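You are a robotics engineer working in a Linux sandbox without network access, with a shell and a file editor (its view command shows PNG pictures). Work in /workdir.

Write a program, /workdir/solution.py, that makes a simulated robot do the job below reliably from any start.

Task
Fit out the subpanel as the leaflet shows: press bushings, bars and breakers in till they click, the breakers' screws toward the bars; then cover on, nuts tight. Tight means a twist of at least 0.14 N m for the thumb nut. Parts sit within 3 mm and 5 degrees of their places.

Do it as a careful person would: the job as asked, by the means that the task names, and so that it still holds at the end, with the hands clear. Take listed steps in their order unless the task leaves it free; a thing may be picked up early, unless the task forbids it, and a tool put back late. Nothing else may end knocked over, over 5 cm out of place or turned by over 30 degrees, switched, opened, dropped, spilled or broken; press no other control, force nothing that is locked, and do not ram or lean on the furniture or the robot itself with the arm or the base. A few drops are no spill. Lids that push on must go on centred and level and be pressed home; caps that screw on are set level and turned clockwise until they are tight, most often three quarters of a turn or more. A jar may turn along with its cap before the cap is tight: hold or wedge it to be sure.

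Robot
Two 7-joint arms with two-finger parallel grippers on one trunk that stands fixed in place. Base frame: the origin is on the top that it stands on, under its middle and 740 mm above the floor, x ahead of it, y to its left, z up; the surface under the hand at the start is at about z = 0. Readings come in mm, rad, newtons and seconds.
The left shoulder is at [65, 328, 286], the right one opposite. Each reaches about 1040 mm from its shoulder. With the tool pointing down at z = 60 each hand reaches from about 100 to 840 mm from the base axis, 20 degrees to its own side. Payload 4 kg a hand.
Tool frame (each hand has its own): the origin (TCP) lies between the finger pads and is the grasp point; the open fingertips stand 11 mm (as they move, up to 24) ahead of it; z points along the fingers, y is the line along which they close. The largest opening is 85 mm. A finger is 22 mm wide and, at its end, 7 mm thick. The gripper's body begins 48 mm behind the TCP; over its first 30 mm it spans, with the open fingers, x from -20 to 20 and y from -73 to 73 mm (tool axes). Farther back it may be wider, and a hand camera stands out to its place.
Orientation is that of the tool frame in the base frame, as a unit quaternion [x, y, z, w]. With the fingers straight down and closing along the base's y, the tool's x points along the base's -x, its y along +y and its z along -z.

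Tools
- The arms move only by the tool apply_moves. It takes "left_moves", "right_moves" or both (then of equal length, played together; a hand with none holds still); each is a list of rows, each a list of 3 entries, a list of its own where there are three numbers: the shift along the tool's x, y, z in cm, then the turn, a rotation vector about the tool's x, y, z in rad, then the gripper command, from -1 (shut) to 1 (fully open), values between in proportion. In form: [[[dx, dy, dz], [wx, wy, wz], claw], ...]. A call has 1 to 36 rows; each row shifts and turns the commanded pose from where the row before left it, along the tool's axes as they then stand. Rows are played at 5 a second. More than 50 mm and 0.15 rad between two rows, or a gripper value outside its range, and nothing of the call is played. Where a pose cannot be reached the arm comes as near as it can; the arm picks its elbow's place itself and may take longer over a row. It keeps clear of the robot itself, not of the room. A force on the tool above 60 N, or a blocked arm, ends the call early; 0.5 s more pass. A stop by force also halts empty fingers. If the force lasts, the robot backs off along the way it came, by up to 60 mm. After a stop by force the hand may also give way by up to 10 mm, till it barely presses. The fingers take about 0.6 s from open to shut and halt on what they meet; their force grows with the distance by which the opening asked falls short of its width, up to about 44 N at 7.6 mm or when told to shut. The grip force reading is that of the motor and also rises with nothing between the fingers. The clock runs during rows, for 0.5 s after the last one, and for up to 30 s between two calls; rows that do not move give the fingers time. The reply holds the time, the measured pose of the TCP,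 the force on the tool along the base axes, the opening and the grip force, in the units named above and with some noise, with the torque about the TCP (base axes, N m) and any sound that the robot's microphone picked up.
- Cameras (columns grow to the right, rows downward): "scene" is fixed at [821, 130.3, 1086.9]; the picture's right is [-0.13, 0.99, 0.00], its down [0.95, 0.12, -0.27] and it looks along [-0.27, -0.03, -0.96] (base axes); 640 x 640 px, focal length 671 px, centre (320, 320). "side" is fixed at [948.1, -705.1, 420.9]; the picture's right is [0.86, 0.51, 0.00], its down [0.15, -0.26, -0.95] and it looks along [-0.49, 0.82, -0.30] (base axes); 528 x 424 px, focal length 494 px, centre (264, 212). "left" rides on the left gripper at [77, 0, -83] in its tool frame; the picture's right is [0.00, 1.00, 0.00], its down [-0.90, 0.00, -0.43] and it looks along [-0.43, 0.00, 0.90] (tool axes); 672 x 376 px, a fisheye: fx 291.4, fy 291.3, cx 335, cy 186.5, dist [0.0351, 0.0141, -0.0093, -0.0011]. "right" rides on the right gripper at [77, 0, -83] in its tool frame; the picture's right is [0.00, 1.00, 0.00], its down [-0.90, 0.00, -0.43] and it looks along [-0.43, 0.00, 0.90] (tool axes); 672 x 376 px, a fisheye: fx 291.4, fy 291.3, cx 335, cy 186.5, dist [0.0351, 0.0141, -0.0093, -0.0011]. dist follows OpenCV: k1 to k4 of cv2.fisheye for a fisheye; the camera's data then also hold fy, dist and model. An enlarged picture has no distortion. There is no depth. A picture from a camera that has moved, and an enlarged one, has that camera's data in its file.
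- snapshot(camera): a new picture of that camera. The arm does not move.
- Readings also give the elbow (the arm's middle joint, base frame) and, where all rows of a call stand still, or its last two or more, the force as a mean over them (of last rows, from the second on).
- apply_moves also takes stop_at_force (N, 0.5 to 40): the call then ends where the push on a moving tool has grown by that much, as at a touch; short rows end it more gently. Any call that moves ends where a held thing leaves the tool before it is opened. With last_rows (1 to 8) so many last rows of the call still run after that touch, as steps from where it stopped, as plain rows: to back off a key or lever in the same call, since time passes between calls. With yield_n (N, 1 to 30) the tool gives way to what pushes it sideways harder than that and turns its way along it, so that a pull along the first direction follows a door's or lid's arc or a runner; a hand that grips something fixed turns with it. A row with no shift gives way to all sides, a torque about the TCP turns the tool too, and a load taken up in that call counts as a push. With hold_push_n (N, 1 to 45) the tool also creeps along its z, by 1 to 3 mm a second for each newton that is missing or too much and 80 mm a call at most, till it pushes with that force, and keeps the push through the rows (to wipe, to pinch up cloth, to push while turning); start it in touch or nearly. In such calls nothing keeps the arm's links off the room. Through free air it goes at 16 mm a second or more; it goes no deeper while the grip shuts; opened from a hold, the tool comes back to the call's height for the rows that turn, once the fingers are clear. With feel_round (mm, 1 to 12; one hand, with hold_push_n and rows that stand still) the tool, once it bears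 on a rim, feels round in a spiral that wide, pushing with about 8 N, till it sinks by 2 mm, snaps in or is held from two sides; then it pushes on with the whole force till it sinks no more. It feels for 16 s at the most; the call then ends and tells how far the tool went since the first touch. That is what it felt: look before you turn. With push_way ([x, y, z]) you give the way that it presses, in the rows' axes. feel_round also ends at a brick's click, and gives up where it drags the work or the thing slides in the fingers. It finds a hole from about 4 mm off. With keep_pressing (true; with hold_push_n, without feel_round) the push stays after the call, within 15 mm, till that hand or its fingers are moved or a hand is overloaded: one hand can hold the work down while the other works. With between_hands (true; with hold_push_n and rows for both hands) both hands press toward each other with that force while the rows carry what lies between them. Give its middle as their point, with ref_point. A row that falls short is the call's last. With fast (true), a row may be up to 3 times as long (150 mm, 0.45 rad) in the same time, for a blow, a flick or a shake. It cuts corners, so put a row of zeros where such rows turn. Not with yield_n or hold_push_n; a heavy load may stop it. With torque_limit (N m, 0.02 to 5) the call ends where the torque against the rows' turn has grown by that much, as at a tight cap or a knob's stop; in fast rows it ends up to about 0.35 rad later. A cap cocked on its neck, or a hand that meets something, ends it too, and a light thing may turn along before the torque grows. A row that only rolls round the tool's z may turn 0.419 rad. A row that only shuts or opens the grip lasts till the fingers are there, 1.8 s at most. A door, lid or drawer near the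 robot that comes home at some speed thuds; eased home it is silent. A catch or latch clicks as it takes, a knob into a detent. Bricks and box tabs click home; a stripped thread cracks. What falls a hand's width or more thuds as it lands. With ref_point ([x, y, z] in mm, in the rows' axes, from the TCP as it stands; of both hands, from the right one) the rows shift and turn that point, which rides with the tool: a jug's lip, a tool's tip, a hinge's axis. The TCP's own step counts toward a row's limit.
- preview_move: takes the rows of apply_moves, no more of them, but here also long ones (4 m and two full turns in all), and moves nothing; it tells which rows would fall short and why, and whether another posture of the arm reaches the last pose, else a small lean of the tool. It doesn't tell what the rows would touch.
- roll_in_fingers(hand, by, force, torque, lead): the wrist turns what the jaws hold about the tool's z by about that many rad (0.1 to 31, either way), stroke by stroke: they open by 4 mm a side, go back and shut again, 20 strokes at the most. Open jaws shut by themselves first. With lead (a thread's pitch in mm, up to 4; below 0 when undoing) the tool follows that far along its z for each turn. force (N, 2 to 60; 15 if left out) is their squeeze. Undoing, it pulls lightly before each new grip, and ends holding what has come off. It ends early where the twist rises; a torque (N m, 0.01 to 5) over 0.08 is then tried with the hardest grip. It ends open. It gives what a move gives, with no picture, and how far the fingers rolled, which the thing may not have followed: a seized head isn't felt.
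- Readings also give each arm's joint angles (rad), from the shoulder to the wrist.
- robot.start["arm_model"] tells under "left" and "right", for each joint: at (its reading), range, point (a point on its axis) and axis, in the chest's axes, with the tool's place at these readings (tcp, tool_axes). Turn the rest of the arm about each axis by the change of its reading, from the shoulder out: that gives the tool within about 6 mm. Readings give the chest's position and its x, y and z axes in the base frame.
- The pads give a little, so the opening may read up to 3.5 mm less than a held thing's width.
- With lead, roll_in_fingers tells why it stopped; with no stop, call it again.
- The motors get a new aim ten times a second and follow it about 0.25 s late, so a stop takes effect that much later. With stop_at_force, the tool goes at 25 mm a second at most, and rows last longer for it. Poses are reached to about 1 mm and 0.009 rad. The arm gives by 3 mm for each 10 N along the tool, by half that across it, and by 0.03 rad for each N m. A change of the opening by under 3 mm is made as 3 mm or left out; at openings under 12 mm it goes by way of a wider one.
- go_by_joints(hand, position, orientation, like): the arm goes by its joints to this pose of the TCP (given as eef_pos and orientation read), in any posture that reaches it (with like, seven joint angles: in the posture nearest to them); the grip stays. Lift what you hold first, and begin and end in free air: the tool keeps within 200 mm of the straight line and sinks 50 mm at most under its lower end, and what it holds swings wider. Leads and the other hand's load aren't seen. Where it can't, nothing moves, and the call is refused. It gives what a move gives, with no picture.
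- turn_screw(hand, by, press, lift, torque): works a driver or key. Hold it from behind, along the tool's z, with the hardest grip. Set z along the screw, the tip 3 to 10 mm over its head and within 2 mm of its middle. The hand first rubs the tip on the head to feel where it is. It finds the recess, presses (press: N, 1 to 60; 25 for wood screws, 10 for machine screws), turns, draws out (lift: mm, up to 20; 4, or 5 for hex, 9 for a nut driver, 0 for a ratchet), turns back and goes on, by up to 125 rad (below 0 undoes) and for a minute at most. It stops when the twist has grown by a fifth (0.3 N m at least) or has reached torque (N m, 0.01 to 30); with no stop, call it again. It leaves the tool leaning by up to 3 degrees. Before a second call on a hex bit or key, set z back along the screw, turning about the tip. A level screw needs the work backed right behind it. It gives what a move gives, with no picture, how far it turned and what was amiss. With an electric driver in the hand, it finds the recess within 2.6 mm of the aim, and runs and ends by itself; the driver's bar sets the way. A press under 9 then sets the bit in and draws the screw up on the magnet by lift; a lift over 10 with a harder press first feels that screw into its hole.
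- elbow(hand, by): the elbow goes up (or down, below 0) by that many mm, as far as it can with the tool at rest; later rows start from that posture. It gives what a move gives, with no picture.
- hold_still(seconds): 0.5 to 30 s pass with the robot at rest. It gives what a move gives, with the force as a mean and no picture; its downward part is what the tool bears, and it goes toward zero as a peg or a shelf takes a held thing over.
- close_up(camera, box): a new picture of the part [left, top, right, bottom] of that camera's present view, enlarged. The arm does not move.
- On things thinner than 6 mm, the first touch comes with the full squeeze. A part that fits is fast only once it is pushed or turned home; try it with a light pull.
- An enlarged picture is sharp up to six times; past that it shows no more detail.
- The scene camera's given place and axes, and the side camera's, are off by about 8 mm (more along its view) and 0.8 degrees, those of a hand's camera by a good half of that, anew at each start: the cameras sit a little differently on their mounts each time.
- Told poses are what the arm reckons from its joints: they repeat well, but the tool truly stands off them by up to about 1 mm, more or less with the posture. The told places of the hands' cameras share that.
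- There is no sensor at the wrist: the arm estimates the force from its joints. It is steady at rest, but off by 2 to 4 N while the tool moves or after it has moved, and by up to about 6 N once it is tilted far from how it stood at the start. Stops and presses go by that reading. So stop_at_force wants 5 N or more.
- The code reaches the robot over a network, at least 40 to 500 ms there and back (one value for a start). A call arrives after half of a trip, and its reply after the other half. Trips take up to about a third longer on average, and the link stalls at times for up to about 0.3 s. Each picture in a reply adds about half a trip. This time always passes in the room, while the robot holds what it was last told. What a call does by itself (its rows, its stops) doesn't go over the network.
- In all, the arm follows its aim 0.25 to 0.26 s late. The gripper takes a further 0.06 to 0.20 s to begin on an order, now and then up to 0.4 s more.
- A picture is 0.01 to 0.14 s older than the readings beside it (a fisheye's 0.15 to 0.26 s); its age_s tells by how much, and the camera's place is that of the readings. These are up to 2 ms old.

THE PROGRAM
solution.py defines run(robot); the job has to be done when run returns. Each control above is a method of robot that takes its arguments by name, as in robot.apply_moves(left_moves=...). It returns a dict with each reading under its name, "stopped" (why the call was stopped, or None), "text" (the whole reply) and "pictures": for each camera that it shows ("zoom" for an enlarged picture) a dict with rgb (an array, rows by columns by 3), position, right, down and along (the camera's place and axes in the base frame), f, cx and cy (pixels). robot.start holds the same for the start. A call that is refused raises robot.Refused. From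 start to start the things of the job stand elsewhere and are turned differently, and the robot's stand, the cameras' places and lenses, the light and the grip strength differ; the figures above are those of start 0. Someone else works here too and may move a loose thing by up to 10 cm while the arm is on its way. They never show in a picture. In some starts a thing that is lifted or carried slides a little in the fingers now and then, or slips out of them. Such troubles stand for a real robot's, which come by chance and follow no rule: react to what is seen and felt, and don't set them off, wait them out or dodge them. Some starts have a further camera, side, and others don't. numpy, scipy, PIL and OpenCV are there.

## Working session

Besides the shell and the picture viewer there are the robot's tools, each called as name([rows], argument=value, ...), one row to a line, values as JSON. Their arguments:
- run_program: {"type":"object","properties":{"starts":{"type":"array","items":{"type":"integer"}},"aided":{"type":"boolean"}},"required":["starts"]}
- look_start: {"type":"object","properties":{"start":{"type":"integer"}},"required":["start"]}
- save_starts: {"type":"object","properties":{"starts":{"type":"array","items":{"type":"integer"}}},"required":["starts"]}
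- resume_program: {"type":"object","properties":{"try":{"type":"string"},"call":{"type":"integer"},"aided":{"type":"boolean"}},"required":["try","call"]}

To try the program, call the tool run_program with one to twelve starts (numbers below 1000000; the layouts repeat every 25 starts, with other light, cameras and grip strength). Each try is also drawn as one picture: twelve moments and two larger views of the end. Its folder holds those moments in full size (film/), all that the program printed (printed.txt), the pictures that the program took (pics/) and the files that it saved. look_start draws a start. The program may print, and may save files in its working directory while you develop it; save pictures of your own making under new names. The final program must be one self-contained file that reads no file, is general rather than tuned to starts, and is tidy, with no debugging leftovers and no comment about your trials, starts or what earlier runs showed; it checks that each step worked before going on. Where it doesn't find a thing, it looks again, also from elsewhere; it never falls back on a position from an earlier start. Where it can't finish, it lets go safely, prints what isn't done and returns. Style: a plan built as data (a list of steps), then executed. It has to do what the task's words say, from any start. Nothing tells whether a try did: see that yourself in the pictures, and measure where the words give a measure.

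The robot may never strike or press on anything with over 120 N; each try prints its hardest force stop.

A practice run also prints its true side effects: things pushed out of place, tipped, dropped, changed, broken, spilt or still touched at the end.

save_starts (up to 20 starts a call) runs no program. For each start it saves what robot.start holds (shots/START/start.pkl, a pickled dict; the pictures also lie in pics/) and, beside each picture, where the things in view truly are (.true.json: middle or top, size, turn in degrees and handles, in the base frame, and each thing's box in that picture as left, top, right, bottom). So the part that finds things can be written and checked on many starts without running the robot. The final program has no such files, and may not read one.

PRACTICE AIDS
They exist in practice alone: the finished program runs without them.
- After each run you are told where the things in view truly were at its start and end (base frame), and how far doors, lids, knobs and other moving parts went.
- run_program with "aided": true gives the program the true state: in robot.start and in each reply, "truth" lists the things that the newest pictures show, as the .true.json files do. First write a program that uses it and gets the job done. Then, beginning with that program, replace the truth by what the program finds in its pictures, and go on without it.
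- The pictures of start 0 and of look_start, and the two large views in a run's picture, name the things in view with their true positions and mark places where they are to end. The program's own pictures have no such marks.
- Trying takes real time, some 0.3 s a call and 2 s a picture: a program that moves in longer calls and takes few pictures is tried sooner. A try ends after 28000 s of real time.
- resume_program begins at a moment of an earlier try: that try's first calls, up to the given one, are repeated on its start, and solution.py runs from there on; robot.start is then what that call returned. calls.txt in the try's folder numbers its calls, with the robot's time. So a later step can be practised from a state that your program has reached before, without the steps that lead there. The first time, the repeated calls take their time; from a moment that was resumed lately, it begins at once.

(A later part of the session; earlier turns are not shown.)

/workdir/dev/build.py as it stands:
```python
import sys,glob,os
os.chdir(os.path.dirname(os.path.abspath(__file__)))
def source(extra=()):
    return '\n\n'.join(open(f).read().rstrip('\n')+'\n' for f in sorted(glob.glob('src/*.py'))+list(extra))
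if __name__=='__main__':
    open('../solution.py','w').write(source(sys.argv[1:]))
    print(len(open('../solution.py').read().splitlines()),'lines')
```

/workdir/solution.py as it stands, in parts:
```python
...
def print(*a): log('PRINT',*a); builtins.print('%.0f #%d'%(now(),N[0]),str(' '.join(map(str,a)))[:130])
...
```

```bash
cd /workdir/dev; cat src/i_job.py | sed -n 330,600p
```

```text
            self.lower(hand, target, 6)
            if step.forces and self.rig.clicks == clicks and step.play < self.height_over(hand, tool) - step.touch < 5:
                self.rig.push(hand, step.forces[0])
            return self.height_over(hand, tool) - step.touch

        for offset in PROBES:
            height = touch(offset)
            touches.append((height + 0.15 * np.linalg.norm(offset), offset))
            if self.rig.clicks > clicks:
                return height < 4
            if height < max(step.play, np.median([each for each, _ in touches]) - 2.5):
                return True
        return touch(min(touches, key=lambda each: each[0])[1]) < 4

    def bring_home(self, hand):
        """Lowers the held part into its seat; gives the move that has it there."""
        for _ in range(2):
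            move = self.hover(hand)
            beside = shifted(move.tool, self.world.panel[:3, :3] @ self.step.aside + Z * self.step.above)
            self.rig.sure(self.rig.go(hand, shifted(beside, Z * (HOVER - self.step.above))))
            if not self.rig.go(hand, beside, step=5, stop_at_force=10)["stopped"]:
                drift = (self.rig.tool(hand) - beside)[:3, 3] * [1, 1, 0]
                if self.probe(hand, shifted(move.tool, -drift)):
                    return move
            self.keeps(hand)
            self.rise(hand, HOVER - self.height_over(hand, move.tool))
        self.failures.append(move.tool)
        self.blocked = True
        raise Trouble(f"the {self.step.kind.name} does not go into its place")

    def in_place(self, hand, part, within=3.5):
        """Whether the hand's camera shows the part on the step's seat."""
        seat = self.world.panel @ self.step.seat
        view = self.cameras.look(hand, ball(carry(seat, part.kind.shape.middle), part.kind.shape.radius + 15))
        seen = near_seat(part.kind, seat, view, self.world.screens(part)[1:])
        if seen.score > 0.3:
            part.frame = seen.frame
        return seen.score > 0.25 and seen.lies_on(seat, within)

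    def retake(self):
        """Grips a part that has come to lie on the step's seat; gives the move that has it there, or None."""
        step, seat = self.step, self.world.panel @ self.step.seat
        part = next((part for part in self.at_hand() if part.lies_on(seat, 9)), None)
        may_be_fast = step.kind is NUT or (step.forces and self.clicked())
        if part is None or (self.retakes > 1 and not may_be_fast):
            return None
        self.retakes += 1
        move = Planner(self.rig, self.world, step, self.failures, part).retaking()
        if move:
            self.failures.append(move.tool)
            self.park(OTHER[move.hand])
            self.move(move.hand, shifted(move.tool, Z * LOOK_BACK), move.opening)
            step.sight(self, move.hand)
        if not (move and self.in_place(move.hand, part, step.leeway)):
            raise Trouble(f"the {step.kind.name} lies badly on its seat")
        move.tool = self.world.panel @ step.seat @ inverse(seat) @ move.tool
        tool, off = shifted(move.tool, Z * step.touch / 2), (part.frame - self.world.panel @ step.seat)[:3, 3]
        self.close_on(move.hand, move.grip, shifted(tool, off * [1, 1, 0]), move.opening)
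        self.world.take(part)
        if step.forces:
            self.rig.go(move.hand, tool)
        return move

    # ---- making it fast

    def clicked(self):
        """Whether more clicks were heard than the parts that are known to be in account for."""
        return self.rig.clicks > len(self.world.seats)

    def press_from_above(self, hand, yaw):
        """Presses on the part with the tips of the shut fingers until it clicks."""
        top = carry(self.world.panel @ self.step.seat, self.step.top)
        tool, clicks = fingers_down(top + Z * fingertip(0), yaw), self.rig.clicks
        self.rig.grip(hand, 0)
        self.rig.sure(self.rig.go(hand, shifted(tool, Z * 15)))
        self.rig.go(hand, shifted(tool, -Z * 5), step=2.5, stop_at_force=7)
        for force in (30, 38, 45):
            if self.rig.clicks == clicks:
                self.rig.push(hand, force)
        for _ in range(6):
            if self.rig.clicks == clicks and 35 < self.rig.force(hand)[2] < 51:
                self.rig.go(hand, shifted(self.rig.aims[hand], -Z * 1.5))
        self.rig.go(hand, shifted(tool, Z * HOVER), step=20)

    def press_in(self, move, clicks):
        """Presses the part until it clicks: in the grip first, then with shut fingers from above."""
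        hand = move.hand
        for force in self.step.forces:
            if self.rig.clicks == clicks:
                self.rig.push(hand, force)
        part = self.let_go(hand, move.opening)
        self.rise(hand, HOVER)
        if self.rig.clicks == clicks:
            if not self.in_place(hand, part):
                raise Trouble(f"the {part.kind.name} stands badly in its place")
            self.press_from_above(hand, heading(move.tool[:3, 0]))
        if not self.clicked():
            raise Trouble(f"the {part.kind.name} did not click")
        return part

    def lay_on(self, move, _):
        self.rig.push(move.hand, 10)
        part = self.let_go(move.hand, move.opening)
        self.rise(move.hand, HOVER + 40)
        if not self.in_place(move.hand, part):
            raise Trouble("the cover does not lie flat on the panel")
        return part

    def roll(self, hand, nut):
        """Turns the nut until the twist stops it at once; tells whether it did, and how far the fingers rolled.

        Between goes the fingers are set back low on the nut, since they can creep off it.
        """
        level, rolled = (self.world.panel @ self.step.seat)[2, 3] + NUT_TRAVEL + fingertip(20), 0.0
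        for by in (5, *[24] * 7):
            reply = self.rig.call("roll_in_fingers", hand=hand, by=by, force=20, torque=NUT_TWIST, lead=NUT_PITCH)
            tight = "twist" in (reply["stopped"] or "") and reply["fingers rolled"] < 1
            rolled += reply["fingers rolled"]
            self.rig.grip(hand, 32)
            yaw = heading(self.rig.tool(hand)[:3, 0])
            self.rig.go(hand, fingers_down(np.r_[nut.middle[:2], level], yaw), step=2.5, stop_at_force=10)
            if tight or rolled > NUT_IDLING:
                break
        return tight, rolled

    def comes_off(self, hand, nut):
        """Tries the nut with a light pull, and keeps it if it follows."""
        tool = self.rig.tool(hand)
        self.rig.grip(hand, 0)
        if self.rig.go(hand, shifted(tool, Z * 15), step=2.5, stop_at_force=7)["stopped"] or not self.holds(hand):
            self.rig.grip(hand, 32)
            return False
        self.world.loose.remove(nut)
        self.held[hand] = Grip(NUT, inverse(nut.frame @ NUT.flip) @ tool, self.rig.width(hand), False)
        return True

    def screw_on(self, move, _):
        """Tightens the nut.  One that is upside down looks no different, but never takes the thread."""
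        hand = move.hand
        self.rig.push(hand, 5)
        nut = self.release(hand)
        nut.frame = raised(nut.frame, (self.world.panel @ self.step.seat)[2, 3])
        tight, rolled = self.roll(hand, nut)
        idle = not tight and rolled > NUT_IDLING and self.comes_off(hand, nut)
        self.rise(hand, HOVER)
        if idle:
            raise Trouble("the nut is upside down")
        if not self.in_place(hand, nut, self.step.leeway):
            raise Trouble("the nut is not on its stud")
        if not tight:
            raise Trouble("the nut is not tight")
        return nut

    # ---- one step of the plan

    def advance(self):
        """Brings the step nearer to its end; tells whether it is done."""
        clicks, move = self.rig.clicks, None
        if not self.held:
            self.take_stock()
            move = self.retake()
            if move is None:
                self.pick(self.choose())
        if move is None:
            (hand, grip), planner = next(iter(self.held.items())), self.planner()
            if planner.seating(hand, grip):
                move = self.bring_home(hand)
            elif planner.handing(hand, grip):
                self.hand_over(planner.handing(hand, grip))
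            else:
                self.set_down(hand)
        if move:
            self.world.build_in(self.step.action(self, move, clicks), self.step.seat)
        return move is not None

    def fit_part(self, step):
        if step is not self.step:
            self.step, self.failures, self.retakes = step, [], 0
        if not any(self.advance() for _ in range(10)):
            raise Trouble(f"the {step.kind.name} cannot be brought upright")

    def recover(self):
        """Notes where a part was dropped, lays down what is still held and takes the hands clear."""
        for hand in sorted(HANDS, key=lambda hand: hand in self.held):
            tool = self.rig.tool(hand)
            if hand in self.held:
                self.rig.grip(hand, 0)
                if not self.holds(hand):
                    grip = self.held.pop(hand)
                    self.world.leads.append(self.world.fallen(grip.kind, grip.part(tool).frame, SURE))
            if tool[2, 3] < 170:
                self.rig.go(hand, shifted(tool, Z * 60), step=20)
            if hand in self.held:
                self.set_down(hand)
            self.park(hand)

    def persist(self, name, action):
        """Tries an action until it works, tidying up after each failure; tells whether it did."""
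        spent = 0
        while spent < PATIENCE:
            try:
                if spent:
                    self.recover()
                action()
                return True
            except (Trouble, *FAILED_FITS) as trouble:
                print(f"{name}: {trouble}")
                spent += 4 if isinstance(trouble, Lost) else 1
        return False


# ---------------------------------------------------------------- the plan

@dataclass(eq=False)
class Step:
    """One part to go to its place, which is given in the panel's frame.

    The part comes down `aside` from its seat until it is `above` it, and first bears on it `touch` mm high,
    or up to `play` higher.  It is pressed with the `forces` in the grip, and after that on its `top`.
    It counts as on its seat when it is seen within `leeway`.  The hand may lean by `steepest`.
    """
    name: str
    kind: Kind
    place: tuple
    action: callable = Job.press_in
    sight: callable = Job.sight_open_panel
    aside: tuple = (0, 0, 0)
    above: float = 12.0
    touch: float = 0.0
    play: float = 1.8
    forces: tuple = ()
    top: tuple = (0, 0, 0)
    leeway: float = 3.5
    steepest: float = 32 * DEG

    @property
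    def seat(self):
        return pose(self.place)


PLAN = [
    *(Step(f"bushing {number}", KINDS["bushing"], (x, y, 2.0), touch=1.4, forces=(15, 24), top=(0, 0, 16))
      for number, (x, y) in enumerate(HOLES, 1)),
    *(Step(name, KINDS[name], (x, y, FLOOR), touch=2.8, forces=(15, 24, 32), top=(0, 0, 21))
      for name, (x, y) in HOLDERS.items()),
    *(Step(f"{rating} breaker in slot {int(slot)}", KINDS[f"{rating} breaker"], (slot_x(slot), 0, SLOT_FLOOR),
           aside=(2.5, 0, 0), touch=1.7, forces=(15, 24, 32), top=(0, -9, 58), steepest=20 * DEG)
      for rating, slot in SLOTS),
    Step("cover", COVER, (0, 0, RIM), Job.lay_on, Job.sight_row, above=26, play=6, steepest=8 * DEG),
    *(Step(f"thumb nut {number}", NUT, (x, y, RIM + 2), Job.screw_on, Job.sight_stud, above=18, touch=NUT_TRAVEL,
           leeway=7, steepest=5 * DEG) for number, (x, y) in enumerate(STUDS, 1)),
]


def run(robot):
    job, left = Job(robot), list(PLAN)
    if job.persist("getting ready", job.get_ready):
        while left and job.persist(left[0].name, partial(job.fit_part, left[0])):
            left.pop(0)
    job.persist("taking the hands clear", job.recover)
    print("Not done: " + ", ".join(step.name for step in left) if left else "The subpanel is fitted out.")
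```

```bash
cd /workdir; ls -l --time-style=full-iso runs/026_start*/log.txt runs/025_start*/log.txt solution.py | awk '{print $6,$7,$9}'; grep -h '^===' runs/025_start5[01]/log.txt | tail -3; echo; for s in 60 14 15 25 47 58 64; do echo -n "$s: "; grep measure_row runs/026_start$s/log.txt | head -2 | tr '\n' ' '; echo; done; awk '/=== thumb nut 1/{f=1} f' runs/026_start64/log.txt | grep -v '^      ' | grep -E -v '^  #.*(apply|go_by) n[0-9]+  \[' | cut -c1-230 | head -120
```

```text
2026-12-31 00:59:22.585247262 runs/025_start50/log.txt
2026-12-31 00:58:40.309545379 runs/025_start51/log.txt
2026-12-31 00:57:39.341251898 runs/025_start53/log.txt
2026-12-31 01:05:04.853231891 runs/025_start58/log.txt
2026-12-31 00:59:23.985247199 runs/025_start59/log.txt
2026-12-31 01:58:46.949087190 runs/025_start60/log.txt
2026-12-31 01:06:17.805343929 runs/025_start61/log.txt
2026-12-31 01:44:07.015832971 runs/025_start64/log.txt
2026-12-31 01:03:30.767612101 runs/025_start68/log.txt
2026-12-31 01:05:49.665229879 runs/025_start69/log.txt
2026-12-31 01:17:38.645574157 runs/025_start70/log.txt
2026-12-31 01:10:22.269217636 runs/025_start71/log.txt
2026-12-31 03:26:07.447269701 runs/026_start14/log.txt
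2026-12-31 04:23:57.524696008 runs/026_start15/log.txt
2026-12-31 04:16:04.068717270 runs/026_start25/log.txt
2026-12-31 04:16:11.386517403 runs/026_start3/log.txt
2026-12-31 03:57:11.265679302 runs/026_start47/log.txt
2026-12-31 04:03:10.142183665 runs/026_start58/log.txt
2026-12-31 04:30:55.962586471 runs/026_start60/log.txt
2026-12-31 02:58:16.045394050 runs/026_start64/log.txt
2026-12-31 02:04:30.668315451 solution.py
=== cover at 778 s, #468, real 1927
=== thumb nut 1 at 822 s, #497, real 2026
=== thumb nut 2 at 1046 s, #532, real 2686

60: @58 measure_row cpu1 [-0.2  6.1 -0.2] [0.  0.  0.2] @117 measure_row cpu1 [5.  7.5 0.2] [0.  0.1 0.2] 
14: @57 measure_row cpu1 [ 0.3 -5.   1. ] [-0.   0.   0.1] @87 measure_row cpu1 [-0.3 -6.   0.5] [-0.  0.  0.] 
15: @61 measure_row cpu1 [ 0.1 -4.2 -0.1] [-0.  -0.  -0.3] @120 measure_row cpu1 [ 0.2 -5.4 -0.2] [-0.  -0.  -0.4] 
25: @58 measure_row cpu1 [ 0.1  6.2 -0.1] [ 0.   0.  -0.1] @117 measure_row cpu1 [ 4.8  8.2 -0.5] [ 0.  -0.   0.1] 
47: @58 measure_row cpu1 [ 0.3 -5.  -0.3] [-0.   0.  -0.2] @117 measure_row cpu1 [ 0.6 -5.7 -0.5] [-0.   0.  -0.2] 
58: @72 measure_row cpu1 [ 0.1 -5.3 -0.2] [-0.  -0.  -0.1] @131 measure_row cpu1 [-4.6 -7.   0.5] [-0.   0.  -0.2] 
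64: @55 measure_row cpu1 [ 0.3 -5.3 -0.2] [-0.   0.  -0.1] @109 measure_row cpu2 [-1.6 -4.1  0.8] [ 0.1 -0.   0.2] 
=== thumb nut 1 at 246 s, #134, real 726
@135 survey cpu1 missing []
@141 hunt cpu0 
@141 retake cpu0 None
PLANNED way
@141 next_pick cpu1 left w20 tilt0 cost3.3 nut [581. 356.  19.] up[ 0  0 10] yaw-3 s0.69
@142 inspect cpu1 nut [581. 355.  19.] up[ 0  0 10] yaw-2 s0.69 moved [-1.7  0.8 -0. ] [-0.  -0.   1.3]
  #148 265 l apply n7 {'stop_at_force': 10} [580.8 355.8  42.3] F [-0.1  1.7 -1.7] w 36.4 
DROP nut nut [517. 313. 117.] up[ 0  0 10] yaw164 s0.00
@150 bring_home TROUBLE dropped on purpose
PRINT thumb nut 1: dropped on purpose
=== thumb nut 1 at 279 s, #157, real 791
@157 survey cpu1 missing []
@166 hunt cpu0 
@166 retake cpu0 None
@166 next_pick cpu1 left w20 tilt0 cost3.5 nut [569. 226.  19.] up[ 0  0 10] yaw0 s0.72
@168 inspect cpu0 nut [569. 227.  19.] up[ 0  0 10] yaw1 s0.61 moved [ 0.3  0.4 -0. ] [-0.  -0.   1.2]
  #175 299 l apply n6 {'stop_at_force': 10} [569.  226.6  42.3] F [-0.3  1.1 -0.4] w 36.8 
@178 examine cpu0 s0.84 nut [ 0.5 -0.2 -0.4] [ 0.   0.7 -0. ]
@179 measure_stud cpu0 [1.1 0.6 0. ] [ 0.   0.  -0.1]
  #182 308 l apply n11 {'stop_at_force': 10} [352.9 256.7 120.8] F [-0.2 -1.7 -1.9] w 20.8 
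  #184 312 l apply n10 {'stop_at_force': 7} [352.3 257.9 105. ] F [-0.8  0.3 -0.5] w 20.8 stopped in row 8 (left hand): the force on the tool changed by as much as was asked; the commanded pose now lies on the row's line, as far a
@183 lower cpu0 3.7
  #185 313 l apply n4 {'hold_push_n': 5} [352.3 257.9 104.9] F [-1.9  0.5  4.8] w 20.8 
  #186 334 l roll_ n0 {'by': 5} [352.4 257.9 104.5] F [-0.4  0.1  0. ] w 31.6 fingers rolled: 4.992 | strokes: 3
  #188 336 l apply n2 {'stop_at_force': 10} [351.1 258.3 100.3] F [-1.2  0.8 -0.1] w 31.6 
  #189 397 l roll_ n0 {'by': 24} [351.7 258.1  99.6] F [-0.4 -0.1  0.5] w 31.2 fingers rolled: 15.359 | strokes: 6
  #191 399 l apply n1 {'stop_at_force': 10} [351.1 258.6 101.3] F [0.3 0.8 0.5] w 31.2 
  #192 468 l roll_ n0 {'by': 24} [351.7 257.1 100.1] F [ 0.4  1.7 -0.4] w 31.2 fingers rolled: 15.708 | strokes: 6
  #194 470 l apply n1 {'stop_at_force': 10} [351.4 257.2 100.5] F [-0.7  0.8 -1. ] w 31.2 
  #195 496 l roll_ n0 {'by': 24} [351.5 257.6 100.8] F [ 0.6  0.9 -0.1] w 30.8 fingers rolled: 2.147 | strokes: 3 | stopped: the twist at the wrist rose to the torque asked for
  #197 498 l apply n1 {'stop_at_force': 10} [351.5 257.6 100.8] F [ 0.7  0.9 -0.1] w 30.8 
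  #198 508 l roll_ n0 {'by': 24} [351.4 257.4 100.8] F [-1.4 -0.7 -1.1] w 30.8 fingers rolled: 0.035 | strokes: 2 | stopped: the twist at the wrist rose to the torque asked for
  #200 510 l apply n1 {'stop_at_force': 10} [351.4 257.4 100.8] F [-1.4 -0.7 -1.1] w 30.8 
@201 in_place cpu0 True [-3.2 -0.8 -0.2] [ 0.1  0.2 -0. ]
=== thumb nut 2 at 512 s, #202, real 1634
@204 survey cpu0 missing []
@210 hunt cpu0 
@210 retake cpu0 None
PLANNED way
@210 next_pick cpu2 left w20 tilt15 cost21.0 nut [561. 310.  19.] up[ 0  0 10] yaw3 s0.72
@212 inspect cpu1 nut [562. 310.  19.] up[ 0  0 10] yaw3 s0.69 moved [-0.3 -1.3 -0. ] [-0.  -0.  -0.2]
  #218 540 l apply n6 {'stop_at_force': 10} [567.1 309.1  43. ] F [ 0.3 -0.1 -0.1] w 36.0 
  #223 548 l apply n16 {'stop_at_force': 7} [608.5 339.8  43.1] F [-0.5  0.9 -0.3] w 20.8 stopped in row 14 (left hand): the force on the tool changed by as much as was asked; the commanded pose now lies on the row's line, as far 
@222 lower cpu0 -2.7
@223 let_go cpu0 off [297.2 -87.6 -
@227 survey cpu1 missing []
@233 hunt cpu0 
@233 retake cpu0 None
@233 next_pick cpu1 left w20 tilt0 cost2.6 nut [603. 340.  20.] up[ 0  0 10] yaw90 s0.55
@234 inspect cpu0 nut [601. 338.  19.] up[ 0  0 10] yaw93 s0.71 moved [ 1.7  1.8 -0.4] [-0.3  0.2  3.3]
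  #240 572 l apply n6 {'stop_at_force': 10} [601.5 337.9  43.5] F [-1.   0.  -0.5] w 36.4 
DROP nut nut [555. 110. 137.] up[ 0  0 10] yaw151 s0.00
@242 bring_home TROUBLE dropped on purpose
PRINT thumb nut 2: dropped on purpose
=== thumb nut 2 at 591 s, #251, real 1817
@251 survey cpu1 missing []
@260 hunt cpu0 
@260 retake cpu0 None
@260 next_pick cpu2 left w20 tilt15 cost22.8 nut [556. 111.  19.] up[ 0  0 10] yaw9 s0.67
@263 inspect cpu0 nut [556. 111.  19.] up[ 0  0 10] yaw6 s0.65 moved [ 0.  -0.2 -0. ] [-0.   0.  -2.9]
  #267 609 l apply n6 {'stop_at_force': 10} [561.2 108.8  45.5] F [-0.1 -0.1  1.2] w 30.0 
PRINT thumb nut 2: the left hand shut to 0.0 mm, not on the nut
=== thumb nut 2 at 621 s, #273, real 1890
@273 survey cpu2 missing ['nut']
@282 changes cpu0 nut [549. 112.  20.] up[ 0  0 10] yaw-0 s0.33; nut [-236.  300.    5.] up[ 0  0 10] yaw-0 s0.33; nut [-226.  438.    5.] up[ 0  0 10] yaw-0 s0.33; nut [599. 342.  20.] up[ 0  0 10] yaw-0 s0.33
@283 discover cpu0 lead nut [549. 112.  20.] up[ 0  0 10] yaw-0 s0.33 -> nut [553. 111.  19.] up[ 0  0 10] yaw-0 s0.71*
@282 hunt cpu0 nut:0
@284 retake cpu0 None
@284 next_pick cpu1 None
@284 changes cpu0 nut [549. 112.  20.] up[ 0  0 10] yaw-0 s0.33; nut [-236.  300.    5.] up[ 0  0 10] yaw-0 s0.33; nut [-226.  438.    5.] up[ 0  0 10] yaw-0 s0.33; nut [599. 342.  20.] up[ 0  0 10] yaw-0 s0.33
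@286 discover cpu0 lead nut [549. 112.  20.] up[ 0  0 10] yaw-0 s0.33 -> nut [553. 111.  19.] up[ 0  0 10] yaw-3 s0.74*
@284 hunt cpu0 nut:0
@287 next_pick cpu1 None
PRINT thumb nut 2: no nut can be taken
=== thumb nut 2 at 643 s, #290, real 1939
@290 survey cpu1 missing []
@296 hunt cpu0 
@296 retake cpu0 None
@296 next_pick cpu1 None
@296 changes cpu0 nut [545. 114.  20.] up[ 0  0 10] yaw-0 s0.33; nut [-39. 925.   5.] up[ 0  0 10] yaw-0 s0.33; nut [-240.  287.    5.] up[ 0  0 10] yaw-0 s0.33; nut [599. 342.  20.] up[ 0  0 10] yaw-0 s0.33
@299 discover cpu6 lead nut [545. 114.  20.] up[ 0  0 10] yaw-0 s0.33 -> nut [553. 110.  19.] up[ 0  0 10] yaw-1 s0.66; nut [553. 110.  19.] up[ 0  0 10] yaw-0 s0.67
@303 discover cpu3 lead nut [599. 342.  20.] up[ 0  0 10] yaw-0 s0.33 -> nut [553. 325.  25.] up[-7  7  2] yaw173 s0.37
@296 hunt cpu9 nut:0
@305 next_pick cpu1 None
PRINT thumb nut 2: no nut can be taken
=== thumb nut 2 at 674 s, #309, real 2013
@309 survey cpu1 missing []
@315 hunt cpu0 
@315 retake cpu0 None
@315 next_pick cpu1 None
@315 changes cpu0 nut [547. 112.  20.] up[ 0  0 10] yaw-0 s0.33; nut [-39. 925.   5.] up[ 0  0 10] yaw-0 s0.33; nut [599. 342.  20.] up[ 0  0 10] yaw-0 s0.33
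@316 discover cpu0 lead nut [547. 112.  20.] up[ 0  0 10] yaw-0 s0.33 -> nut [553. 112.  19.] up[ 0  0 10] yaw3 s0.70*
@315 hunt cpu0 nut:0
@317 next_pick cpu1 None
PRINT thumb nut 2: no nut can be taken
=== thumb nut 2 at 693 s, #320, real 2053
@320 survey cpu1 missing []
@326 hunt cpu0 
@326 retake cpu0 None
@326 next_pick cpu1 None
@326 changes cpu0 nut [545. 114.  20.] up[ 0  0 10] yaw-0 s0.33; nut [-39. 925.   5.] up[ 0  0 10] yaw-0 s0.33; nut [-238.  297.    5.] up[ 0  0 10] yaw-0 s0.33; nut [599. 342.  20.] up[ 0  0 10] yaw-0 s0.33
@329 discover cpu6 lead nut [545. 114.  20.] up[ 0  0 10] yaw-0 s0.33 -> nut [554. 112.  19.] up[ 0  0 10] yaw2 s0.67; nut [554. 112.  19.] up[ 0  0 10] yaw4 s0.67
@333 discover cpu3 lead nut [599. 342.  20.] up[ 0  0 10] yaw-0 s0.33 -> nut [554. 323.  25.] up[ 3 -9  2] yaw-6 s0.27
@326 hunt cpu9 nut:0
@335 next_pick cpu1 None
PRINT thumb nut 2: no nut can be taken
=== thumb nut 2 at 722 s, #337, real 2121
@337 survey cpu0 missing []
@343 hunt cpu0 
@343 retake cpu0 None
@343 next_pick cpu1 None
@343 changes cpu0 nut [546. 113.  20.] up[ 0  0 10] yaw-0 s0.33; nut [-39. 925.   5.] up[ 0  0 10] yaw-0 s0.33; nut [599. 342.  20.] up[ 0  0 10] yaw-0 s0.33
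@344 discover cpu1 lead nut [546. 113.  20.] up[ 0  0 10] yaw-0 s0.33 -> nut [553. 111.  20.] up[ 0  0 10] yaw-34 s0.75*
@343 hunt cpu1 nut:0
@345 next_pick cpu1 left w28 tilt0 cost1.9 bushin [567. 163.  22.] up[ 0  0 10] yaw3 s0.76
@346 inspect cpu0 bushin [567. 163.  22.] up[ 0  0 10] yaw0 s0.65 moved [-0.1  0.4 -0.1] [-0.  -0.  -2.6]
  #352 744 l apply n6 {'stop_at_force': 10} [567.  163.5  44.9] F [-2.1 -0.4 -1.4] w 44.4 
  #357 753 l apply n16 {'stop_at_force': 7} [604.5 159.7  42.9] F [-1.4 -1.   0.8] w 25.9 stopped in row 15 (left hand): the force on the tool changed by as much as was asked; the commanded pose now lies on the row's line, as far 
@356 lower cpu0 -5.0
```

```bash
cd /workdir/dev; cat src/g_world.py
```

```text
# ---------------------------------------------------------------- what is known of the bench

TILE = 118.0
NEAR_TILES = list(product((-270, -50, 170, 390), (-155, 70)))
TILES = list(product((-490, -270, -50, 170, 390, 610), (-155, 70, 295)))
SURE, LIKELY, FAINT = 0.55, 0.46, 0.33


class World:
    """The panel, the parts that are in it and the things that lie about.

    leads: parts that may be there; ghosts: parts that were believed to be there and were not.
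    before: for the kind last taken, the overview and the loose parts at that time.
    change: where the overview differs from that one.
    """

    def __init__(self, rig, cameras):
        self.rig, self.cameras = rig, cameras
        self.bench = self.panel = self.overview = self.change = None
        self.loose, self.leads, self.ghosts, self.seats = [], [], [], []
        self.lifted, self.pictures, self.before = set(), {}, {}
        stand = Shape(1e3).block(-65, 65, -65, 65, 0, 900)
        for x, y, _ in (arm.shoulder for arm in rig.arms.values()):
            stand.block(x - 50, x + 50, y - 50, y + 50, 0, 190)
        self.stand = stand.done().blocks(np.eye(4))

    def things(self, without=None):
        seated = [Part(kind, self.panel @ seat) for kind, seat in self.seats]
        return [Part(PANEL, self.panel)] + seated + [part for part in self.loose if part is not without]

    def screens(self, without=None):
        return [thing.screen for thing in self.things(without)]

    @property
    def covered(self):
        return any(kind is COVER for kind, _ in self.seats)

    def clutter(self, without=None):
        """The things that a dropped part is not looked for on: all but the panel, with its cover if that is on."""
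        return self.screens(without)[1 + self.covered * len(self.seats):]

    def obstacles(self, without=None):
        """Blocks round everything; the bench is set a little lower, since fingertips work close above it."""
        if self.bench is None:
            return np.r_[self.stand, BENCH.blocks(pose(Z * 280))]
        blocks = [BENCH.blocks(shifted(self.bench, -Z * 1.5)), self.stand]
        for thing in self.things(without):
            blocks.append(thing.blocks)
            blocks[-1][:, 3:6] += 12 * (thing.kind is LEAFLET)
        return np.concatenate(blocks)

    def over_panel(self, points):
        x, y, _ = carry(inverse(self.panel), points).T
        return (np.abs(x) < 122) & (np.abs(y) < 97)

    def floor(self, kind, points):
        """The height at which a thing of this kind would lie at each of the points."""
        x, y, _ = carry(inverse(self.bench), points).T
        within = RIM + 2 if self.covered else RIM if kind is COVER else np.where(np.abs(y) < 38, SLOT_FLOOR, FLOOR)
        heights = BOARD_TOP + np.where(self.over_panel(points), within, 12 * (kind is COVER))
        return heights * ((np.abs(x) < 356) & (np.abs(y + 50) < 166) & (kind is not LEAFLET))

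    def fallen(self, kind, frame, score):
        return Part(kind, shifted(frame, -Z * clearance(kind, frame, self.floor)), score)

    def missing(self, kind):
        return kind.count - sum(thing.kind is kind for thing in self.things())

    def is_at_source(self, part):
        return any(part.is_near(other, part.kind.shape.radius / 2) for other in self.before[part.kind][1])

    def is_background(self, part):
        """Whether the scene camera shows just what it showed at this place before such a part was taken."""
        if part.kind not in self.before or self.is_at_source(part):
            return False
        points = carry(part.frame, part.kind.shape.points[::3])
        shown = self.overview.shows(points + Z * 2, self.screens(part))
        return shown.mean() > 0.4 and np.mean(sample(self.change, self.overview.project(points[shown])[0]) > 0) < 0.3

    def belief(self, part, instead_of=None):
        """The part's score: less where it has misled before or nothing has changed, none within a bulky thing."""
        solid = np.concatenate([self.stand] + [thing.blocks for thing in self.things(instead_of)])
        if part.kind is not LEAFLET and distances(part.blocks, solid[solid[:, 3:5].max(1) > 3]).min() < -8:
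            return 0.0
        if part.kind.clamps and part.is_behind_robot:
            return 0.0
        misled = sum(part.is_near(ghost, 15) for ghost in self.ghosts)
        return part.score * 0.8 ** misled * 0.4 ** self.is_background(part)

    def admit(self, parts, least):
        """Takes on those of the parts that are still missing and likely enough; tells whether there were any."""
        count = len(self.loose)
        for part in ranked(parts):
            if part.score > least and self.missing(part.kind) > 0 and self.belief(part) > least:
                earlier = (lead for lead in self.leads if lead.kind is part.kind and lead.is_near(part, 25))
                part.keep_face(next(earlier, part))
                self.loose.append(part)
        return len(self.loose) > count

    def doubt(self, part):
        self.loose.remove(part)
        self.leads.append(part)

    def mistrust(self, part):
        self.doubt(part)
        self.ghosts.append(part)

    def take(self, part):
        self.before = {part.kind: (self.overview, [other for other in self.loose if other.kind is part.kind])}
        self.change = differences(self.overview, self.overview)
        self.loose.remove(part)
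        self.lifted.add(part.kind)

    def build_in(self, part, seat):
        self.loose.remove(part)
        self.seats.append((part.kind, seat))
        self.before = {}

    def mask(self, view, kind):
        """Keeps searches off known things; the panel is searched only for what may have dropped into it."""
        things = self.clutter() if kind in self.lifted else self.screens()
        view.pass_over(things + [(edge, self.bench, 0) for edge in BENCH_EDGES])
        return view

    # ---- with the scene camera; the arms must be out of its way

    def scene(self, kind, x, y):
        """A picture of one tile of the bench; large things need the whole view."""
        if kind.small and (x, y) not in self.pictures:
            self.pictures[x, y] = self.cameras.look("scene", carry(self.bench, rectangle(x, x, y, y, 20, -TILE - 47)))
        return self.pictures[x, y] if kind.small else self.overview

    def survey(self):
        """Brings the list of loose things up to date; what is not seen clearly becomes a lead."""
        self.pictures, self.overview = {}, self.cameras.overview()
        for earlier, _ in self.before.values():
            self.change = differences(earlier, self.overview)
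        for part in [part for part in self.loose if not self.still_there(part)]:
            self.doubt(part)
        for last, kinds in product((False, True), FAMILIES):
            kinds = [kind for kind in kinds if self.missing(kind) > 0]
            if kinds:
                areas = [(self.mask(self.scene(kinds[0], x, y), None), self.bench @ pose((x, y, 0)), TILE)
                         for x, y in (NEAR_TILES if kinds[0].small else TILES)]
                found = sightings(kinds, areas, self.floor, self.screens(), 4 + 3 * sum(map(self.missing, kinds)))
                self.admit(found, FAINT if last and not kinds[0].clamps else SURE)
                self.leads += found * last

    def still_there(self, part):
        place, shape, screens = carry(inverse(self.bench), part.middle)[:2], part.kind.shape, self.screens(part)
        view = self.scene(part.kind, *min(TILES, key=lambda centre: np.abs(place - centre).max()))
        if view.shows(part.corners + Z * 3, screens).mean() < 0.25:
            return True
        reaches = np.multiply((4, 3, 2, 2, 1.5), shape.grain)
        frame = fit(shape, part.frame, view, reaches, (4, 4, 0.5, 0.02, 0.02, 0.05), screens)
        seen = judged([part.kind], frame, view, screens)[0]
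        return seen.score > 0.3 and seen.is_near(part, 3 * shape.grain)

    # ---- where to look for a missing part

    def promising(self, kind, parts):
        parts = [part for part in parts if part.kind is kind and part.score > 0.25 and self.belief(part) > 0.25]
        return distinct(parts, self.missing(kind) + 2)

    def leads_to(self, kind):
        return self.promising(kind, self.leads)

    def changes(self, kind):
        """Parts at the places that have changed since one was taken; the place that it left comes last."""
        if kind not in self.before:
            return []
        self.overview.pass_over([part.screen for part in self.loose])
        change, found = self.change * self.overview.unexplained, []
        _, labels, _, middles = cv2.connectedComponentsWithStats(cv2.dilate(np.uint8(change > 0), np.ones((5, 5))))
        amounts = np.bincount(labels.ravel(), change.ravel())
        for k in np.argsort(-amounts)[:4]:
            guess = pose(self.overview.point_at(middles[k], 45), self.bench[:3, :3]) @ pose(-kind.shape.middle)
            if amounts[k] > max(3, amounts.max() / 25):
                found.append(Part(kind, grounded(kind, guess, self.overview, self.floor), FAINT))
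        return sorted(found, key=self.is_at_source)

    def hints(self, kind):
        """What the scene camera shows that could be such a part, however it lies."""
        self.pictures = {}
        return self.promising(kind, [part for x, y in TILES for part in self.spotted(
            kind, self.scene(kind, x, y), carry(self.bench, (x, y, 0)))])

    def everywhere(self, kind):
        """Parts that it may have been taken for, and then places all over the bench, the panel first."""
        lookalikes = [part for part in self.loose if part.kind is not kind and part.kind in family(kind)]
        for part in lookalikes:
            self.loose.remove(part)
            yield part
        places = [(x, y) for x, y in product((-60, 60), (-45, 45))] + sorted(TILES, key=np.linalg.norm)
        for x, y in places:
            yield self.fallen(kind, self.bench @ pose((x, y, 0)), 0.0)

    def spotted(self, kind, view, place):
        """Parts of this kind that the view shows within a tile round the place, however they lie."""
        spots = place + np.array(list(product((-75, 0, 75), (-75, 0, 75), [0]))) @ self.bench[:3, :3].T
        spots[:, 2] = self.floor(kind, spots) + 0.45 * kind.shape.radius
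        screens, view = self.screens(), self.mask(view, kind)
        areas = [(view, pose(spot, self.bench[:3, :3]), WINDOW) for spot in spots]
        found = sightings([kind], areas, self.floor, screens, 4)
        return found + tumbled([kind], [(view, spot) for spot in spots if kind.small], self.floor, screens, 6)

    # ---- with a hand's camera

    def close_view(self, hand, part):
        return self.cameras.look(hand, ball(part.middle, part.kind.shape.radius + 45))

    def recognised(self, view, rough):
        """The likeliest part that the view shows at a rough sighting, however it lies."""
        kinds, screens = family(rough.kind), self.screens(rough)
        view.pass_over(self.clutter(rough))
        found = refined(kinds, rough.frame, view, self.floor, screens, 14)
        if rough.kind.slender:
            lying = sightings(kinds, [(view, pose(rough.middle, self.bench[:3, :3]), 20)], self.floor, screens, 3)
            for part in found[:1] + lying[:1]:
                found += rolled(part, view, self.floor, screens)
            found += lying + rolled(ranked(found + lying)[0], view, self.floor, screens)
        worth = partial(self.belief, instead_of=rough)
        if worth(likeliest(found, rough, worth)) < SURE and rough.kind.small:
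            found = ranked(found + tumbled(kinds, [(view, rough.middle)], self.floor, screens, 10))[:30]
        return likeliest(found, rough, worth)

    def discover(self, hand, lead):
        """Looks for a part at the lead, or else all round it; gives what was seen."""
        found = [self.recognised(self.close_view(hand, lead), lead)] if lead.score else []
        if not self.admit(found, SURE):
            view = self.cameras.look(hand, ball(lead.middle, TILE + 30))
            for rough in self.promising(lead.kind, self.spotted(lead.kind, view, lead.middle)):
                found.append(self.recognised(self.close_view(hand, rough), rough))
            self.admit(found, SURE)
        return found

    def inspect(self, hand, target):
        """Measures the target and its neighbours; tells whether it lies where it was seen before."""
        view = self.close_view(hand, target)
        seen = self.recognised(view, target)
        steady = seen.is_near(target, 10)
        if (seen.score < FAINT) if steady else (self.belief(seen, target) < LIKELY):
            self.mistrust(target)
            raise Trouble(f"the {target.kind.name} is not where it was seen")
        target.update(seen)
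        for part in self.loose:
            if part is not target and part.kind.leans and part.kind.small and part.distance(target) < 28:
                view.pass_over([])
                seen = likeliest(refined(family(part.kind), part.frame, view, self.floor, self.screens(part), 6), part)
                if seen.score > 0.5:
                    part.update(seen)
        return steady

    def measured(self, view, shape, frame, screens, spread):
        starts = [frame @ pose(step) for step in (0 * Z, *circle(0, 0, 2.5, 0, 4), *circle(0, 0, 5, 0, 4))]
        return best_fit(shape, starts, view, (4, 3, 3, 2, 1.5, 1.5, 1, 1), spread, expected=frame, others=screens)

    def measure_panel(self, hand, held=()):
        """Sets the panel's frame to what this hand's camera shows."""
        view = self.cameras.look(hand, carry(self.panel, PANEL.shape.corners))
        score, frame = self.measured(view, PANEL.shape, self.panel, [*self.screens()[1:], *held],
                                     (5, 5, 2, 0.003, 0.003, 0.02))
        if score < 0.45:
            raise Trouble("the panel is not seen clearly")
        self.panel = frame

    def measure_row(self, hand, held):
        """Sets the panel's frame by the breakers, as far as they show through the cover's window."""
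        view = self.cameras.look(hand, carry(self.panel, ROW.corners))
        screens = [part.screen for part in self.loose] + held
        score, frame = self.measured(view, ROW, self.panel, screens, (3, 3, 0.7, 0.002, 0.002, 0.01))
        if score > 0.35:
            self.panel = frame

    def measure_stud(self, hand, place, held):
        """Sets the panel's frame by the stud at this place."""
        foot = pose(np.r_[self.panel[:2, 3], BOARD_TOP], turn(Z * heading(self.panel[:3, 0]))) @ pose(place)
        view, spread = self.cameras.look(hand, ball(foot[:3, 3], 28)), (1.5, 1.5, 0.05, 0.001, 0.001, 0.001)
        starts = [foot] + [frame for _, frame in search(view, STUD, [foot], foot, 10, 0.25, 8)]
        score, foot = best_fit(STUD, starts, view, (1, 0.8, 0.6, 0.5, 0.5), spread, held, 0.5)
        if score < 0.4:
            raise Trouble("the stud is not seen clearly")
        self.panel = foot @ pose(-np.array(place))
```

```bash
cd /workdir; awk '/^@356 lower/{f=1} f' runs/026_start64/log.txt | grep -v '^      ' | grep -E -v '^  #.*(apply|go_by) n[0-9]+  \[' | cut -c1-200 | head -60; grep -h '^===' runs/025_start{50,70,71}/log.txt | grep 'nut 2'; ls runs/025_start50 | head; ls -l --time-style=full-iso runs/025_start50/pics | head -3
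```

```text
@356 lower cpu0 -5.0
@357 let_go cpu0 off [117.2 -89.  -
@362 survey cpu1 missing []
@368 hunt cpu0 
@368 retake cpu0 None
@368 next_pick cpu1 None
@368 changes cpu0 
  #370 774 l elbow n0 {'by': 300} [591.  178.1 176.3] F [-0.5  1.6 -1.2] w 85.2 
@373 discover cpu5 lead nut [553. 111.  20.] up[ 0  0 10] yaw-34 s0.75 -> nut [555. 111.  19.] up[ 0  0 10] yaw-36 s0.67; nut [555. 112.  19.] up[ 0  0 10] yaw-1 s0.65
@368 hunt cpu5 nut:0
@376 next_pick cpu2 left w20 tilt15 cost25.7 nut [555. 111.  19.] up[ 0  0 10] yaw-36 s0.67
@377 inspect cpu1 nut [555. 112.  19.] up[ 0  0 10] yaw-37 s0.65 moved [ 0.4  0.4 -0. ] [-0.  -0.  -0.5]
  #383 796 l apply n6 {'stop_at_force': 10} [560.2 109.6  44.1] F [-0.9  1.  -0.7] w 29.2 
  #388 805 l apply n16 {'stop_at_force': 7} [609.  336.8  44.7] F [-0.8  0.3  0.6] w 20.8 stopped in row 15 (left hand): the force on the tool changed by as much as was asked; the commanded pose now l
@387 lower cpu0 -3.5
@388 let_go cpu0 off [297.6 -88.2 -
@393 survey cpu0 missing []
@399 hunt cpu0 
@399 retake cpu0 None
@399 next_pick cpu1 left w20 tilt0 cost2.6 nut [603. 340.  19.] up[ 0  0 10] yaw-30 s0.55
@400 inspect cpu0 nut [601. 338.  19.] up[ 0  0 10] yaw-30 s0.66 moved [-2.4  0.9  0.4] [-0.5  0.   0.6]
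  #406 828 l apply n6 {'stop_at_force': 10} [602.  337.8  43.2] F [ 0.1  2.7 -0.1] w 36.4 
@409 examine cpu0 s0.83 nut [ 0.9  0.2 -1.4] [-0.1  0.1 -0. ]
@410 measure_stud cpu0 [-0.1  2.2 -0. ] [-0.   0.  -0.1]
  #413 838 l apply n11 {'stop_at_force': 10} [516.7  39.7 121.3] F [-1.   0.7 -0.6] w 19.9 
  #415 842 l apply n10 {'stop_at_force': 7} [515.1  40.4 105.3] F [-0.9  0.3  0.5] w 19.9 stopped in row 10 (left hand): the force on the tool changed by as much as was asked; the commanded pose now l
@414 lower cpu0 3.0
  #416 843 l apply n4 {'hold_push_n': 5} [515.1  40.4 105.3] F [-2.4  1.4  5.8] w 19.9 
  #417 854 l roll_ n0 {'by': 5} [518.2  40.3 103.1] F [-0.2 -0.3 -1.4] w 31.2 fingers rolled: 4.992 | strokes: 2
  #419 856 l apply n2 {'stop_at_force': 10} [513.7  40.7 100.1] F [-0.3  1.  -1.3] w 31.2 
  #420 926 l roll_ n0 {'by': 24} [516.1  42.1 100.2] F [0.  0.3 0.3] w 31.2 fingers rolled: 15.708 | strokes: 6
  #422 928 l apply n1 {'stop_at_force': 10} [513.4  40.9  99.9] F [-1.3  1.1 -0.2] w 31.2 
  #423 1000 l roll_ n0 {'by': 24} [516.   41.1  99.2] F [ 0.2  0.6 -0.6] w 31.2 fingers rolled: 15.708 | strokes: 6
  #425 1002 l apply n1 {'stop_at_force': 10} [513.9  40.7  99.9] F [-0.7  0.2  0.3] w 31.2 
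  #426 1024 l roll_ n0 {'by': 24} [515.5  41.7 100.9] F [0.7 1.7 0.7] w 30.8 fingers rolled: 1.239 | strokes: 3 | stopped: the twist at the wrist rose to the torque asked for
  #428 1026 l apply n1 {'stop_at_force': 10} [514.5  40.6 100.6] F [ 0.3  1.8 -0.1] w 30.8 
  #429 1038 l roll_ n0 {'by': 24} [514.1  40.2 100.4] F [-0.4  1.6 -0.7] w 30.8 fingers rolled: 0.035 | strokes: 2 | stopped: the twist at the wrist rose to the torque asked for
  #431 1039 l apply n1 {'stop_at_force': 10} [514.1  40.2 100.4] F [-0.3  1.7 -0.8] w 30.8 
@432 in_place cpu0 True [-2.9 -1.3 -0.3] [ 0.6  0.3 -0.1]
PRINT The subpanel is fitted out.
=== thumb nut 2 at 1098 s, #516, real 2713
=== thumb nut 2 at 1554 s, #687, real 3784
=== thumb nut 2 at 1297 s, #679, real 3212
calls.txt
film
film.png
log.txt
pics
printed.txt
rec.pkl
solution.py
total 81744
-rw-r--r-- 1 agent agent    271 1970-01-01 00:00:00.000000000 +0000 000_left.json
-rw-r--r-- 1 agent agent 415931 1970-01-01 00:00:00.000000000 +0000 000_left.png
```

```bash
cd /workdir/dev; python build.py; cd ..; awk 'length>120' solution.py | wc -l; python -m pyflakes solution.py 2>&1 | head; python - <<'E'
import re,ast,collections
s=open('solution.py').read(); t=ast.parse(s)
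names=[n.name for n in ast.walk(t) if isinstance(n,(ast.FunctionDef,ast.ClassDef))]
for n in t.body:
    if isinstance(n,ast.Assign):
        names+=[x.id for tg in n.targets for x in ast.walk(tg) if isinstance(x,ast.Name)]
    if isinstance(n,(ast.Import,ast.ImportFrom)): names+=[a.asname or a.name for a in n.names]
print('unused',[n for n in names if len(re.findall(r'\b'+re.escape(n)+r'\b',s))<2])
E
grep -n -i -E 'open\(|truth|pickle|trial|start [0-9]|run 0|debug' solution.py; sed -n 1,30p solution.py; diff <(cat dev/src_025/*.py) <(cat dev/src/*.py)
```

```text
2577 lines
0
python3.13: No module named pyflakes
unused ['run']
1327:    trials = [(frame, 0.002) for frame in starts(level, [UPRIGHT]) + [level] * close]
1329:        trials += [(frame, 0.15) for frame in starts(level, LEANS) + starts(rough, [UPRIGHT]) + [rough] * close]
1330:    return ranked(part for frame, lean in trials for part in polished(kinds, frame, view, floor, others, lean))
"""Fits out the subpanel: bushings, bars, breakers, cover, thumb nuts.

Parts are found by fitting their known shapes to the edges in the pictures.  A part that lies on
its side is turned upright by passing it from one hand to the other.  Units: mm, rad, N.
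"""
from dataclasses import dataclass, field
from functools import cached_property, lru_cache, partial
from itertools import product

import cv2
import numpy as np
from scipy.optimize import least_squares
from scipy.spatial.transform import Rotation

X, Y, Z = np.eye(3)
DEG = np.pi / 180
FINGERS_DOWN = np.diag([-1.0, 1.0, -1.0])


# ---------------------------------------------------------------- geometry

def turn(vector):
    return cv2.Rodrigues(np.asarray(vector, float))[0]


def turn_of(matrix):
    return Rotation.from_matrix(matrix[:3, :3]).as_rotvec()


def pose(place=(0, 0, 0), axes=None):
1164a1165,1168
>     @property
>     def is_behind_robot(self):
>         return self.middle[0] < 40
> 
1432a1437,1444
>     @property
>     def covered(self):
>         return any(kind is COVER for kind, _ in self.seats)
> 
>     def clutter(self, without=None):
>         """The things that a dropped part is not looked for on: all but the panel, with its cover if that is on."""
>         return self.screens(without)[1 + self.covered * len(self.seats):]
> 
1450,1451c1462
<         covered = any(seated is COVER for seated, _ in self.seats)
<         within = RIM + 2 if covered else RIM if kind is COVER else np.where(np.abs(y) < 38, SLOT_FLOOR, FLOOR)
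---
>         within = RIM + 2 if self.covered else RIM if kind is COVER else np.where(np.abs(y) < 38, SLOT_FLOOR, FLOOR)
1473c1484
<         """The part's score: less where it has misled before or nothing has changed, none within another thing."""
---
>         """The part's score: less where it has misled before or nothing has changed, none within a bulky thing."""
1475c1486,1488
<         if part.kind is not LEAFLET and distances(part.blocks, solid).min() < -8:
---
>         if part.kind is not LEAFLET and distances(part.blocks, solid[solid[:, 3:5].max(1) > 3]).min() < -8:
>             return 0.0
>         if part.kind.clamps and part.is_behind_robot:
1511c1524,1525
<         view.pass_over(self.screens()[kind in self.lifted:] + [(edge, self.bench, 0) for edge in BENCH_EDGES])
---
>         things = self.clutter() if kind in self.lifted else self.screens()
>         view.pass_over(things + [(edge, self.bench, 0) for edge in BENCH_EDGES])
1604c1618
<         view.pass_over(screens[1:])
---
>         view.pass_over(self.clutter(rough))
1960a1975
> NUT_IDLING = 1.8 * FULL * NUT_TRAVEL / NUT_PITCH
1970c1985,1989
<     """held: the grip of each hand that holds something; failures: tool frames that did not serve in this step."""
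---
>     """Carries out the steps.
> 
>     held: the grip of each hand that holds something.  failures: tool frames that did not serve in this step.
>     unfound: how many of each kind were looked for in vain.  blocked: whether something may lie on the step's seat.
>     """
1977c1996
<         self.unfound, self.retakes, self.turned_over = {}, 0, False
---
>         self.unfound, self.retakes, self.blocked = {}, 0, False
2053c2072
<         move = self.planner().looking(lead.middle)
---
>         move = None if lead.is_behind_robot else self.planner().looking(lead.middle)
2087a2107,2110
>     def doubt_those_at_hand(self):
>         for part in self.at_hand():
>             self.world.doubt(part)
> 
2090a2114,2117
>         if self.blocked:
>             self.doubt_those_at_hand()
>             self.world.leads.append(Part(self.step.kind, self.world.panel @ self.step.seat, 1.0))
>             self.unfound, self.blocked = {}, False
2135,2136c2162
<             for part in self.at_hand():
<                 self.world.doubt(part)
---
>             self.doubt_those_at_hand()
2302,2303c2328
<         self.unfound.clear()
<         self.world.leads.append(Part(self.step.kind, self.world.panel @ self.step.seat, SURE))
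---
>         self.blocked = True
2332c2357,2358
<         self.close_on(move.hand, move.grip, shifted(move.tool, Z * step.touch / 2), move.opening)
---
>         tool, off = shifted(move.tool, Z * step.touch / 2), (part.frame - self.world.panel @ step.seat)[:3, 3]
>         self.close_on(move.hand, move.grip, shifted(tool, off * [1, 1, 0]), move.opening)
2333a2360,2361
>         if step.forces:
>             self.rig.go(move.hand, tool)
2381,2388c2409,2422
<     def roll(self, hand):
<         """Turns the nut until the twist stops it at once; gives how far each go went that ended on the twist."""
<         twists = []
<         for _ in range(6):
<             reply = self.rig.call("roll_in_fingers", hand=hand, by=24, force=20, torque=NUT_TWIST, lead=NUT_PITCH)
<             if "twist" in (reply["stopped"] or ""):
<                 twists.append(reply["fingers rolled"])
<             if reply["stopped"] and reply["fingers rolled"] < 1:
---
>     def roll(self, hand, nut):
>         """Turns the nut until the twist stops it at once; tells whether it did, and how far the fingers rolled.
> 
>         Between goes the fingers are set back low on the nut, since they can creep off it.
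>         """
>         level, rolled = (self.world.panel @ self.step.seat)[2, 3] + NUT_TRAVEL + fingertip(20), 0.0
>         for by in (5, *[24] * 7):
>             reply = self.rig.call("roll_in_fingers", hand=hand, by=by, force=20, torque=NUT_TWIST, lead=NUT_PITCH)
>             tight = "twist" in (reply["stopped"] or "") and reply["fingers rolled"] < 1
>             rolled += reply["fingers rolled"]
>             self.rig.grip(hand, 32)
>             yaw = heading(self.rig.tool(hand)[:3, 0])
>             self.rig.go(hand, fingers_down(np.r_[nut.middle[:2], level], yaw), step=2.5, stop_at_force=10)
>             if tight or rolled > NUT_IDLING:
2390c2424,2435
<         return twists
---
>         return tight, rolled
> 
>     def comes_off(self, hand, nut):
>         """Tries the nut with a light pull, and keeps it if it follows."""
>         tool = self.rig.tool(hand)
>         self.rig.grip(hand, 0)
>         if self.rig.go(hand, shifted(tool, Z * 15), step=2.5, stop_at_force=7)["stopped"] or not self.holds(hand):
>             self.rig.grip(hand, 32)
>             return False
>         self.world.loose.remove(nut)
>         self.held[hand] = Grip(NUT, inverse(nut.frame @ NUT.flip) @ tool, self.rig.width(hand), False)
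>         return True
2393c2438
<         """Tightens the nut.  One that is upside down looks no different, but slides down the stud."""
---
>         """Tightens the nut.  One that is upside down looks no different, but never takes the thread."""
2396,2401c2441,2444
<         if move.grip.measured and not self.turned_over and self.height_over(hand, move.tool) < 0.35 * NUT_TRAVEL:
<             self.held[hand], self.turned_over = Grip(NUT, NUT.flip @ move.grip.frame, move.grip.width, False), True
<             self.rise(hand, HOVER)
<             raise Trouble("the nut is upside down")
<         nut, twists = self.release(hand), self.roll(hand)
<         self.rig.grip(hand, max(move.opening, self.rig.width(hand)))
---
>         nut = self.release(hand)
>         nut.frame = raised(nut.frame, (self.world.panel @ self.step.seat)[2, 3])
>         tight, rolled = self.roll(hand, nut)
>         idle = not tight and rolled > NUT_IDLING and self.comes_off(hand, nut)
2402a2446,2447
>         if idle:
>             raise Trouble("the nut is upside down")
2405,2407c2450
<         if not twists and (nut.frame - self.world.panel @ self.step.seat)[2, 3] < NUT_TRAVEL / 3:
<             nut.frame = nut.frame @ NUT.flip
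<         if not twists or twists[-1] > 1:
---
>         if not tight:
2435c2478
<             self.step, self.failures, self.retakes, self.turned_over = step, [], 0, False
---
>             self.step, self.failures, self.retakes = step, [], 0
```

```bash
cd /workdir; cp -r dev/src dev/src_027
grep -c 'dev hooks' solution.py
```

```text
0
```

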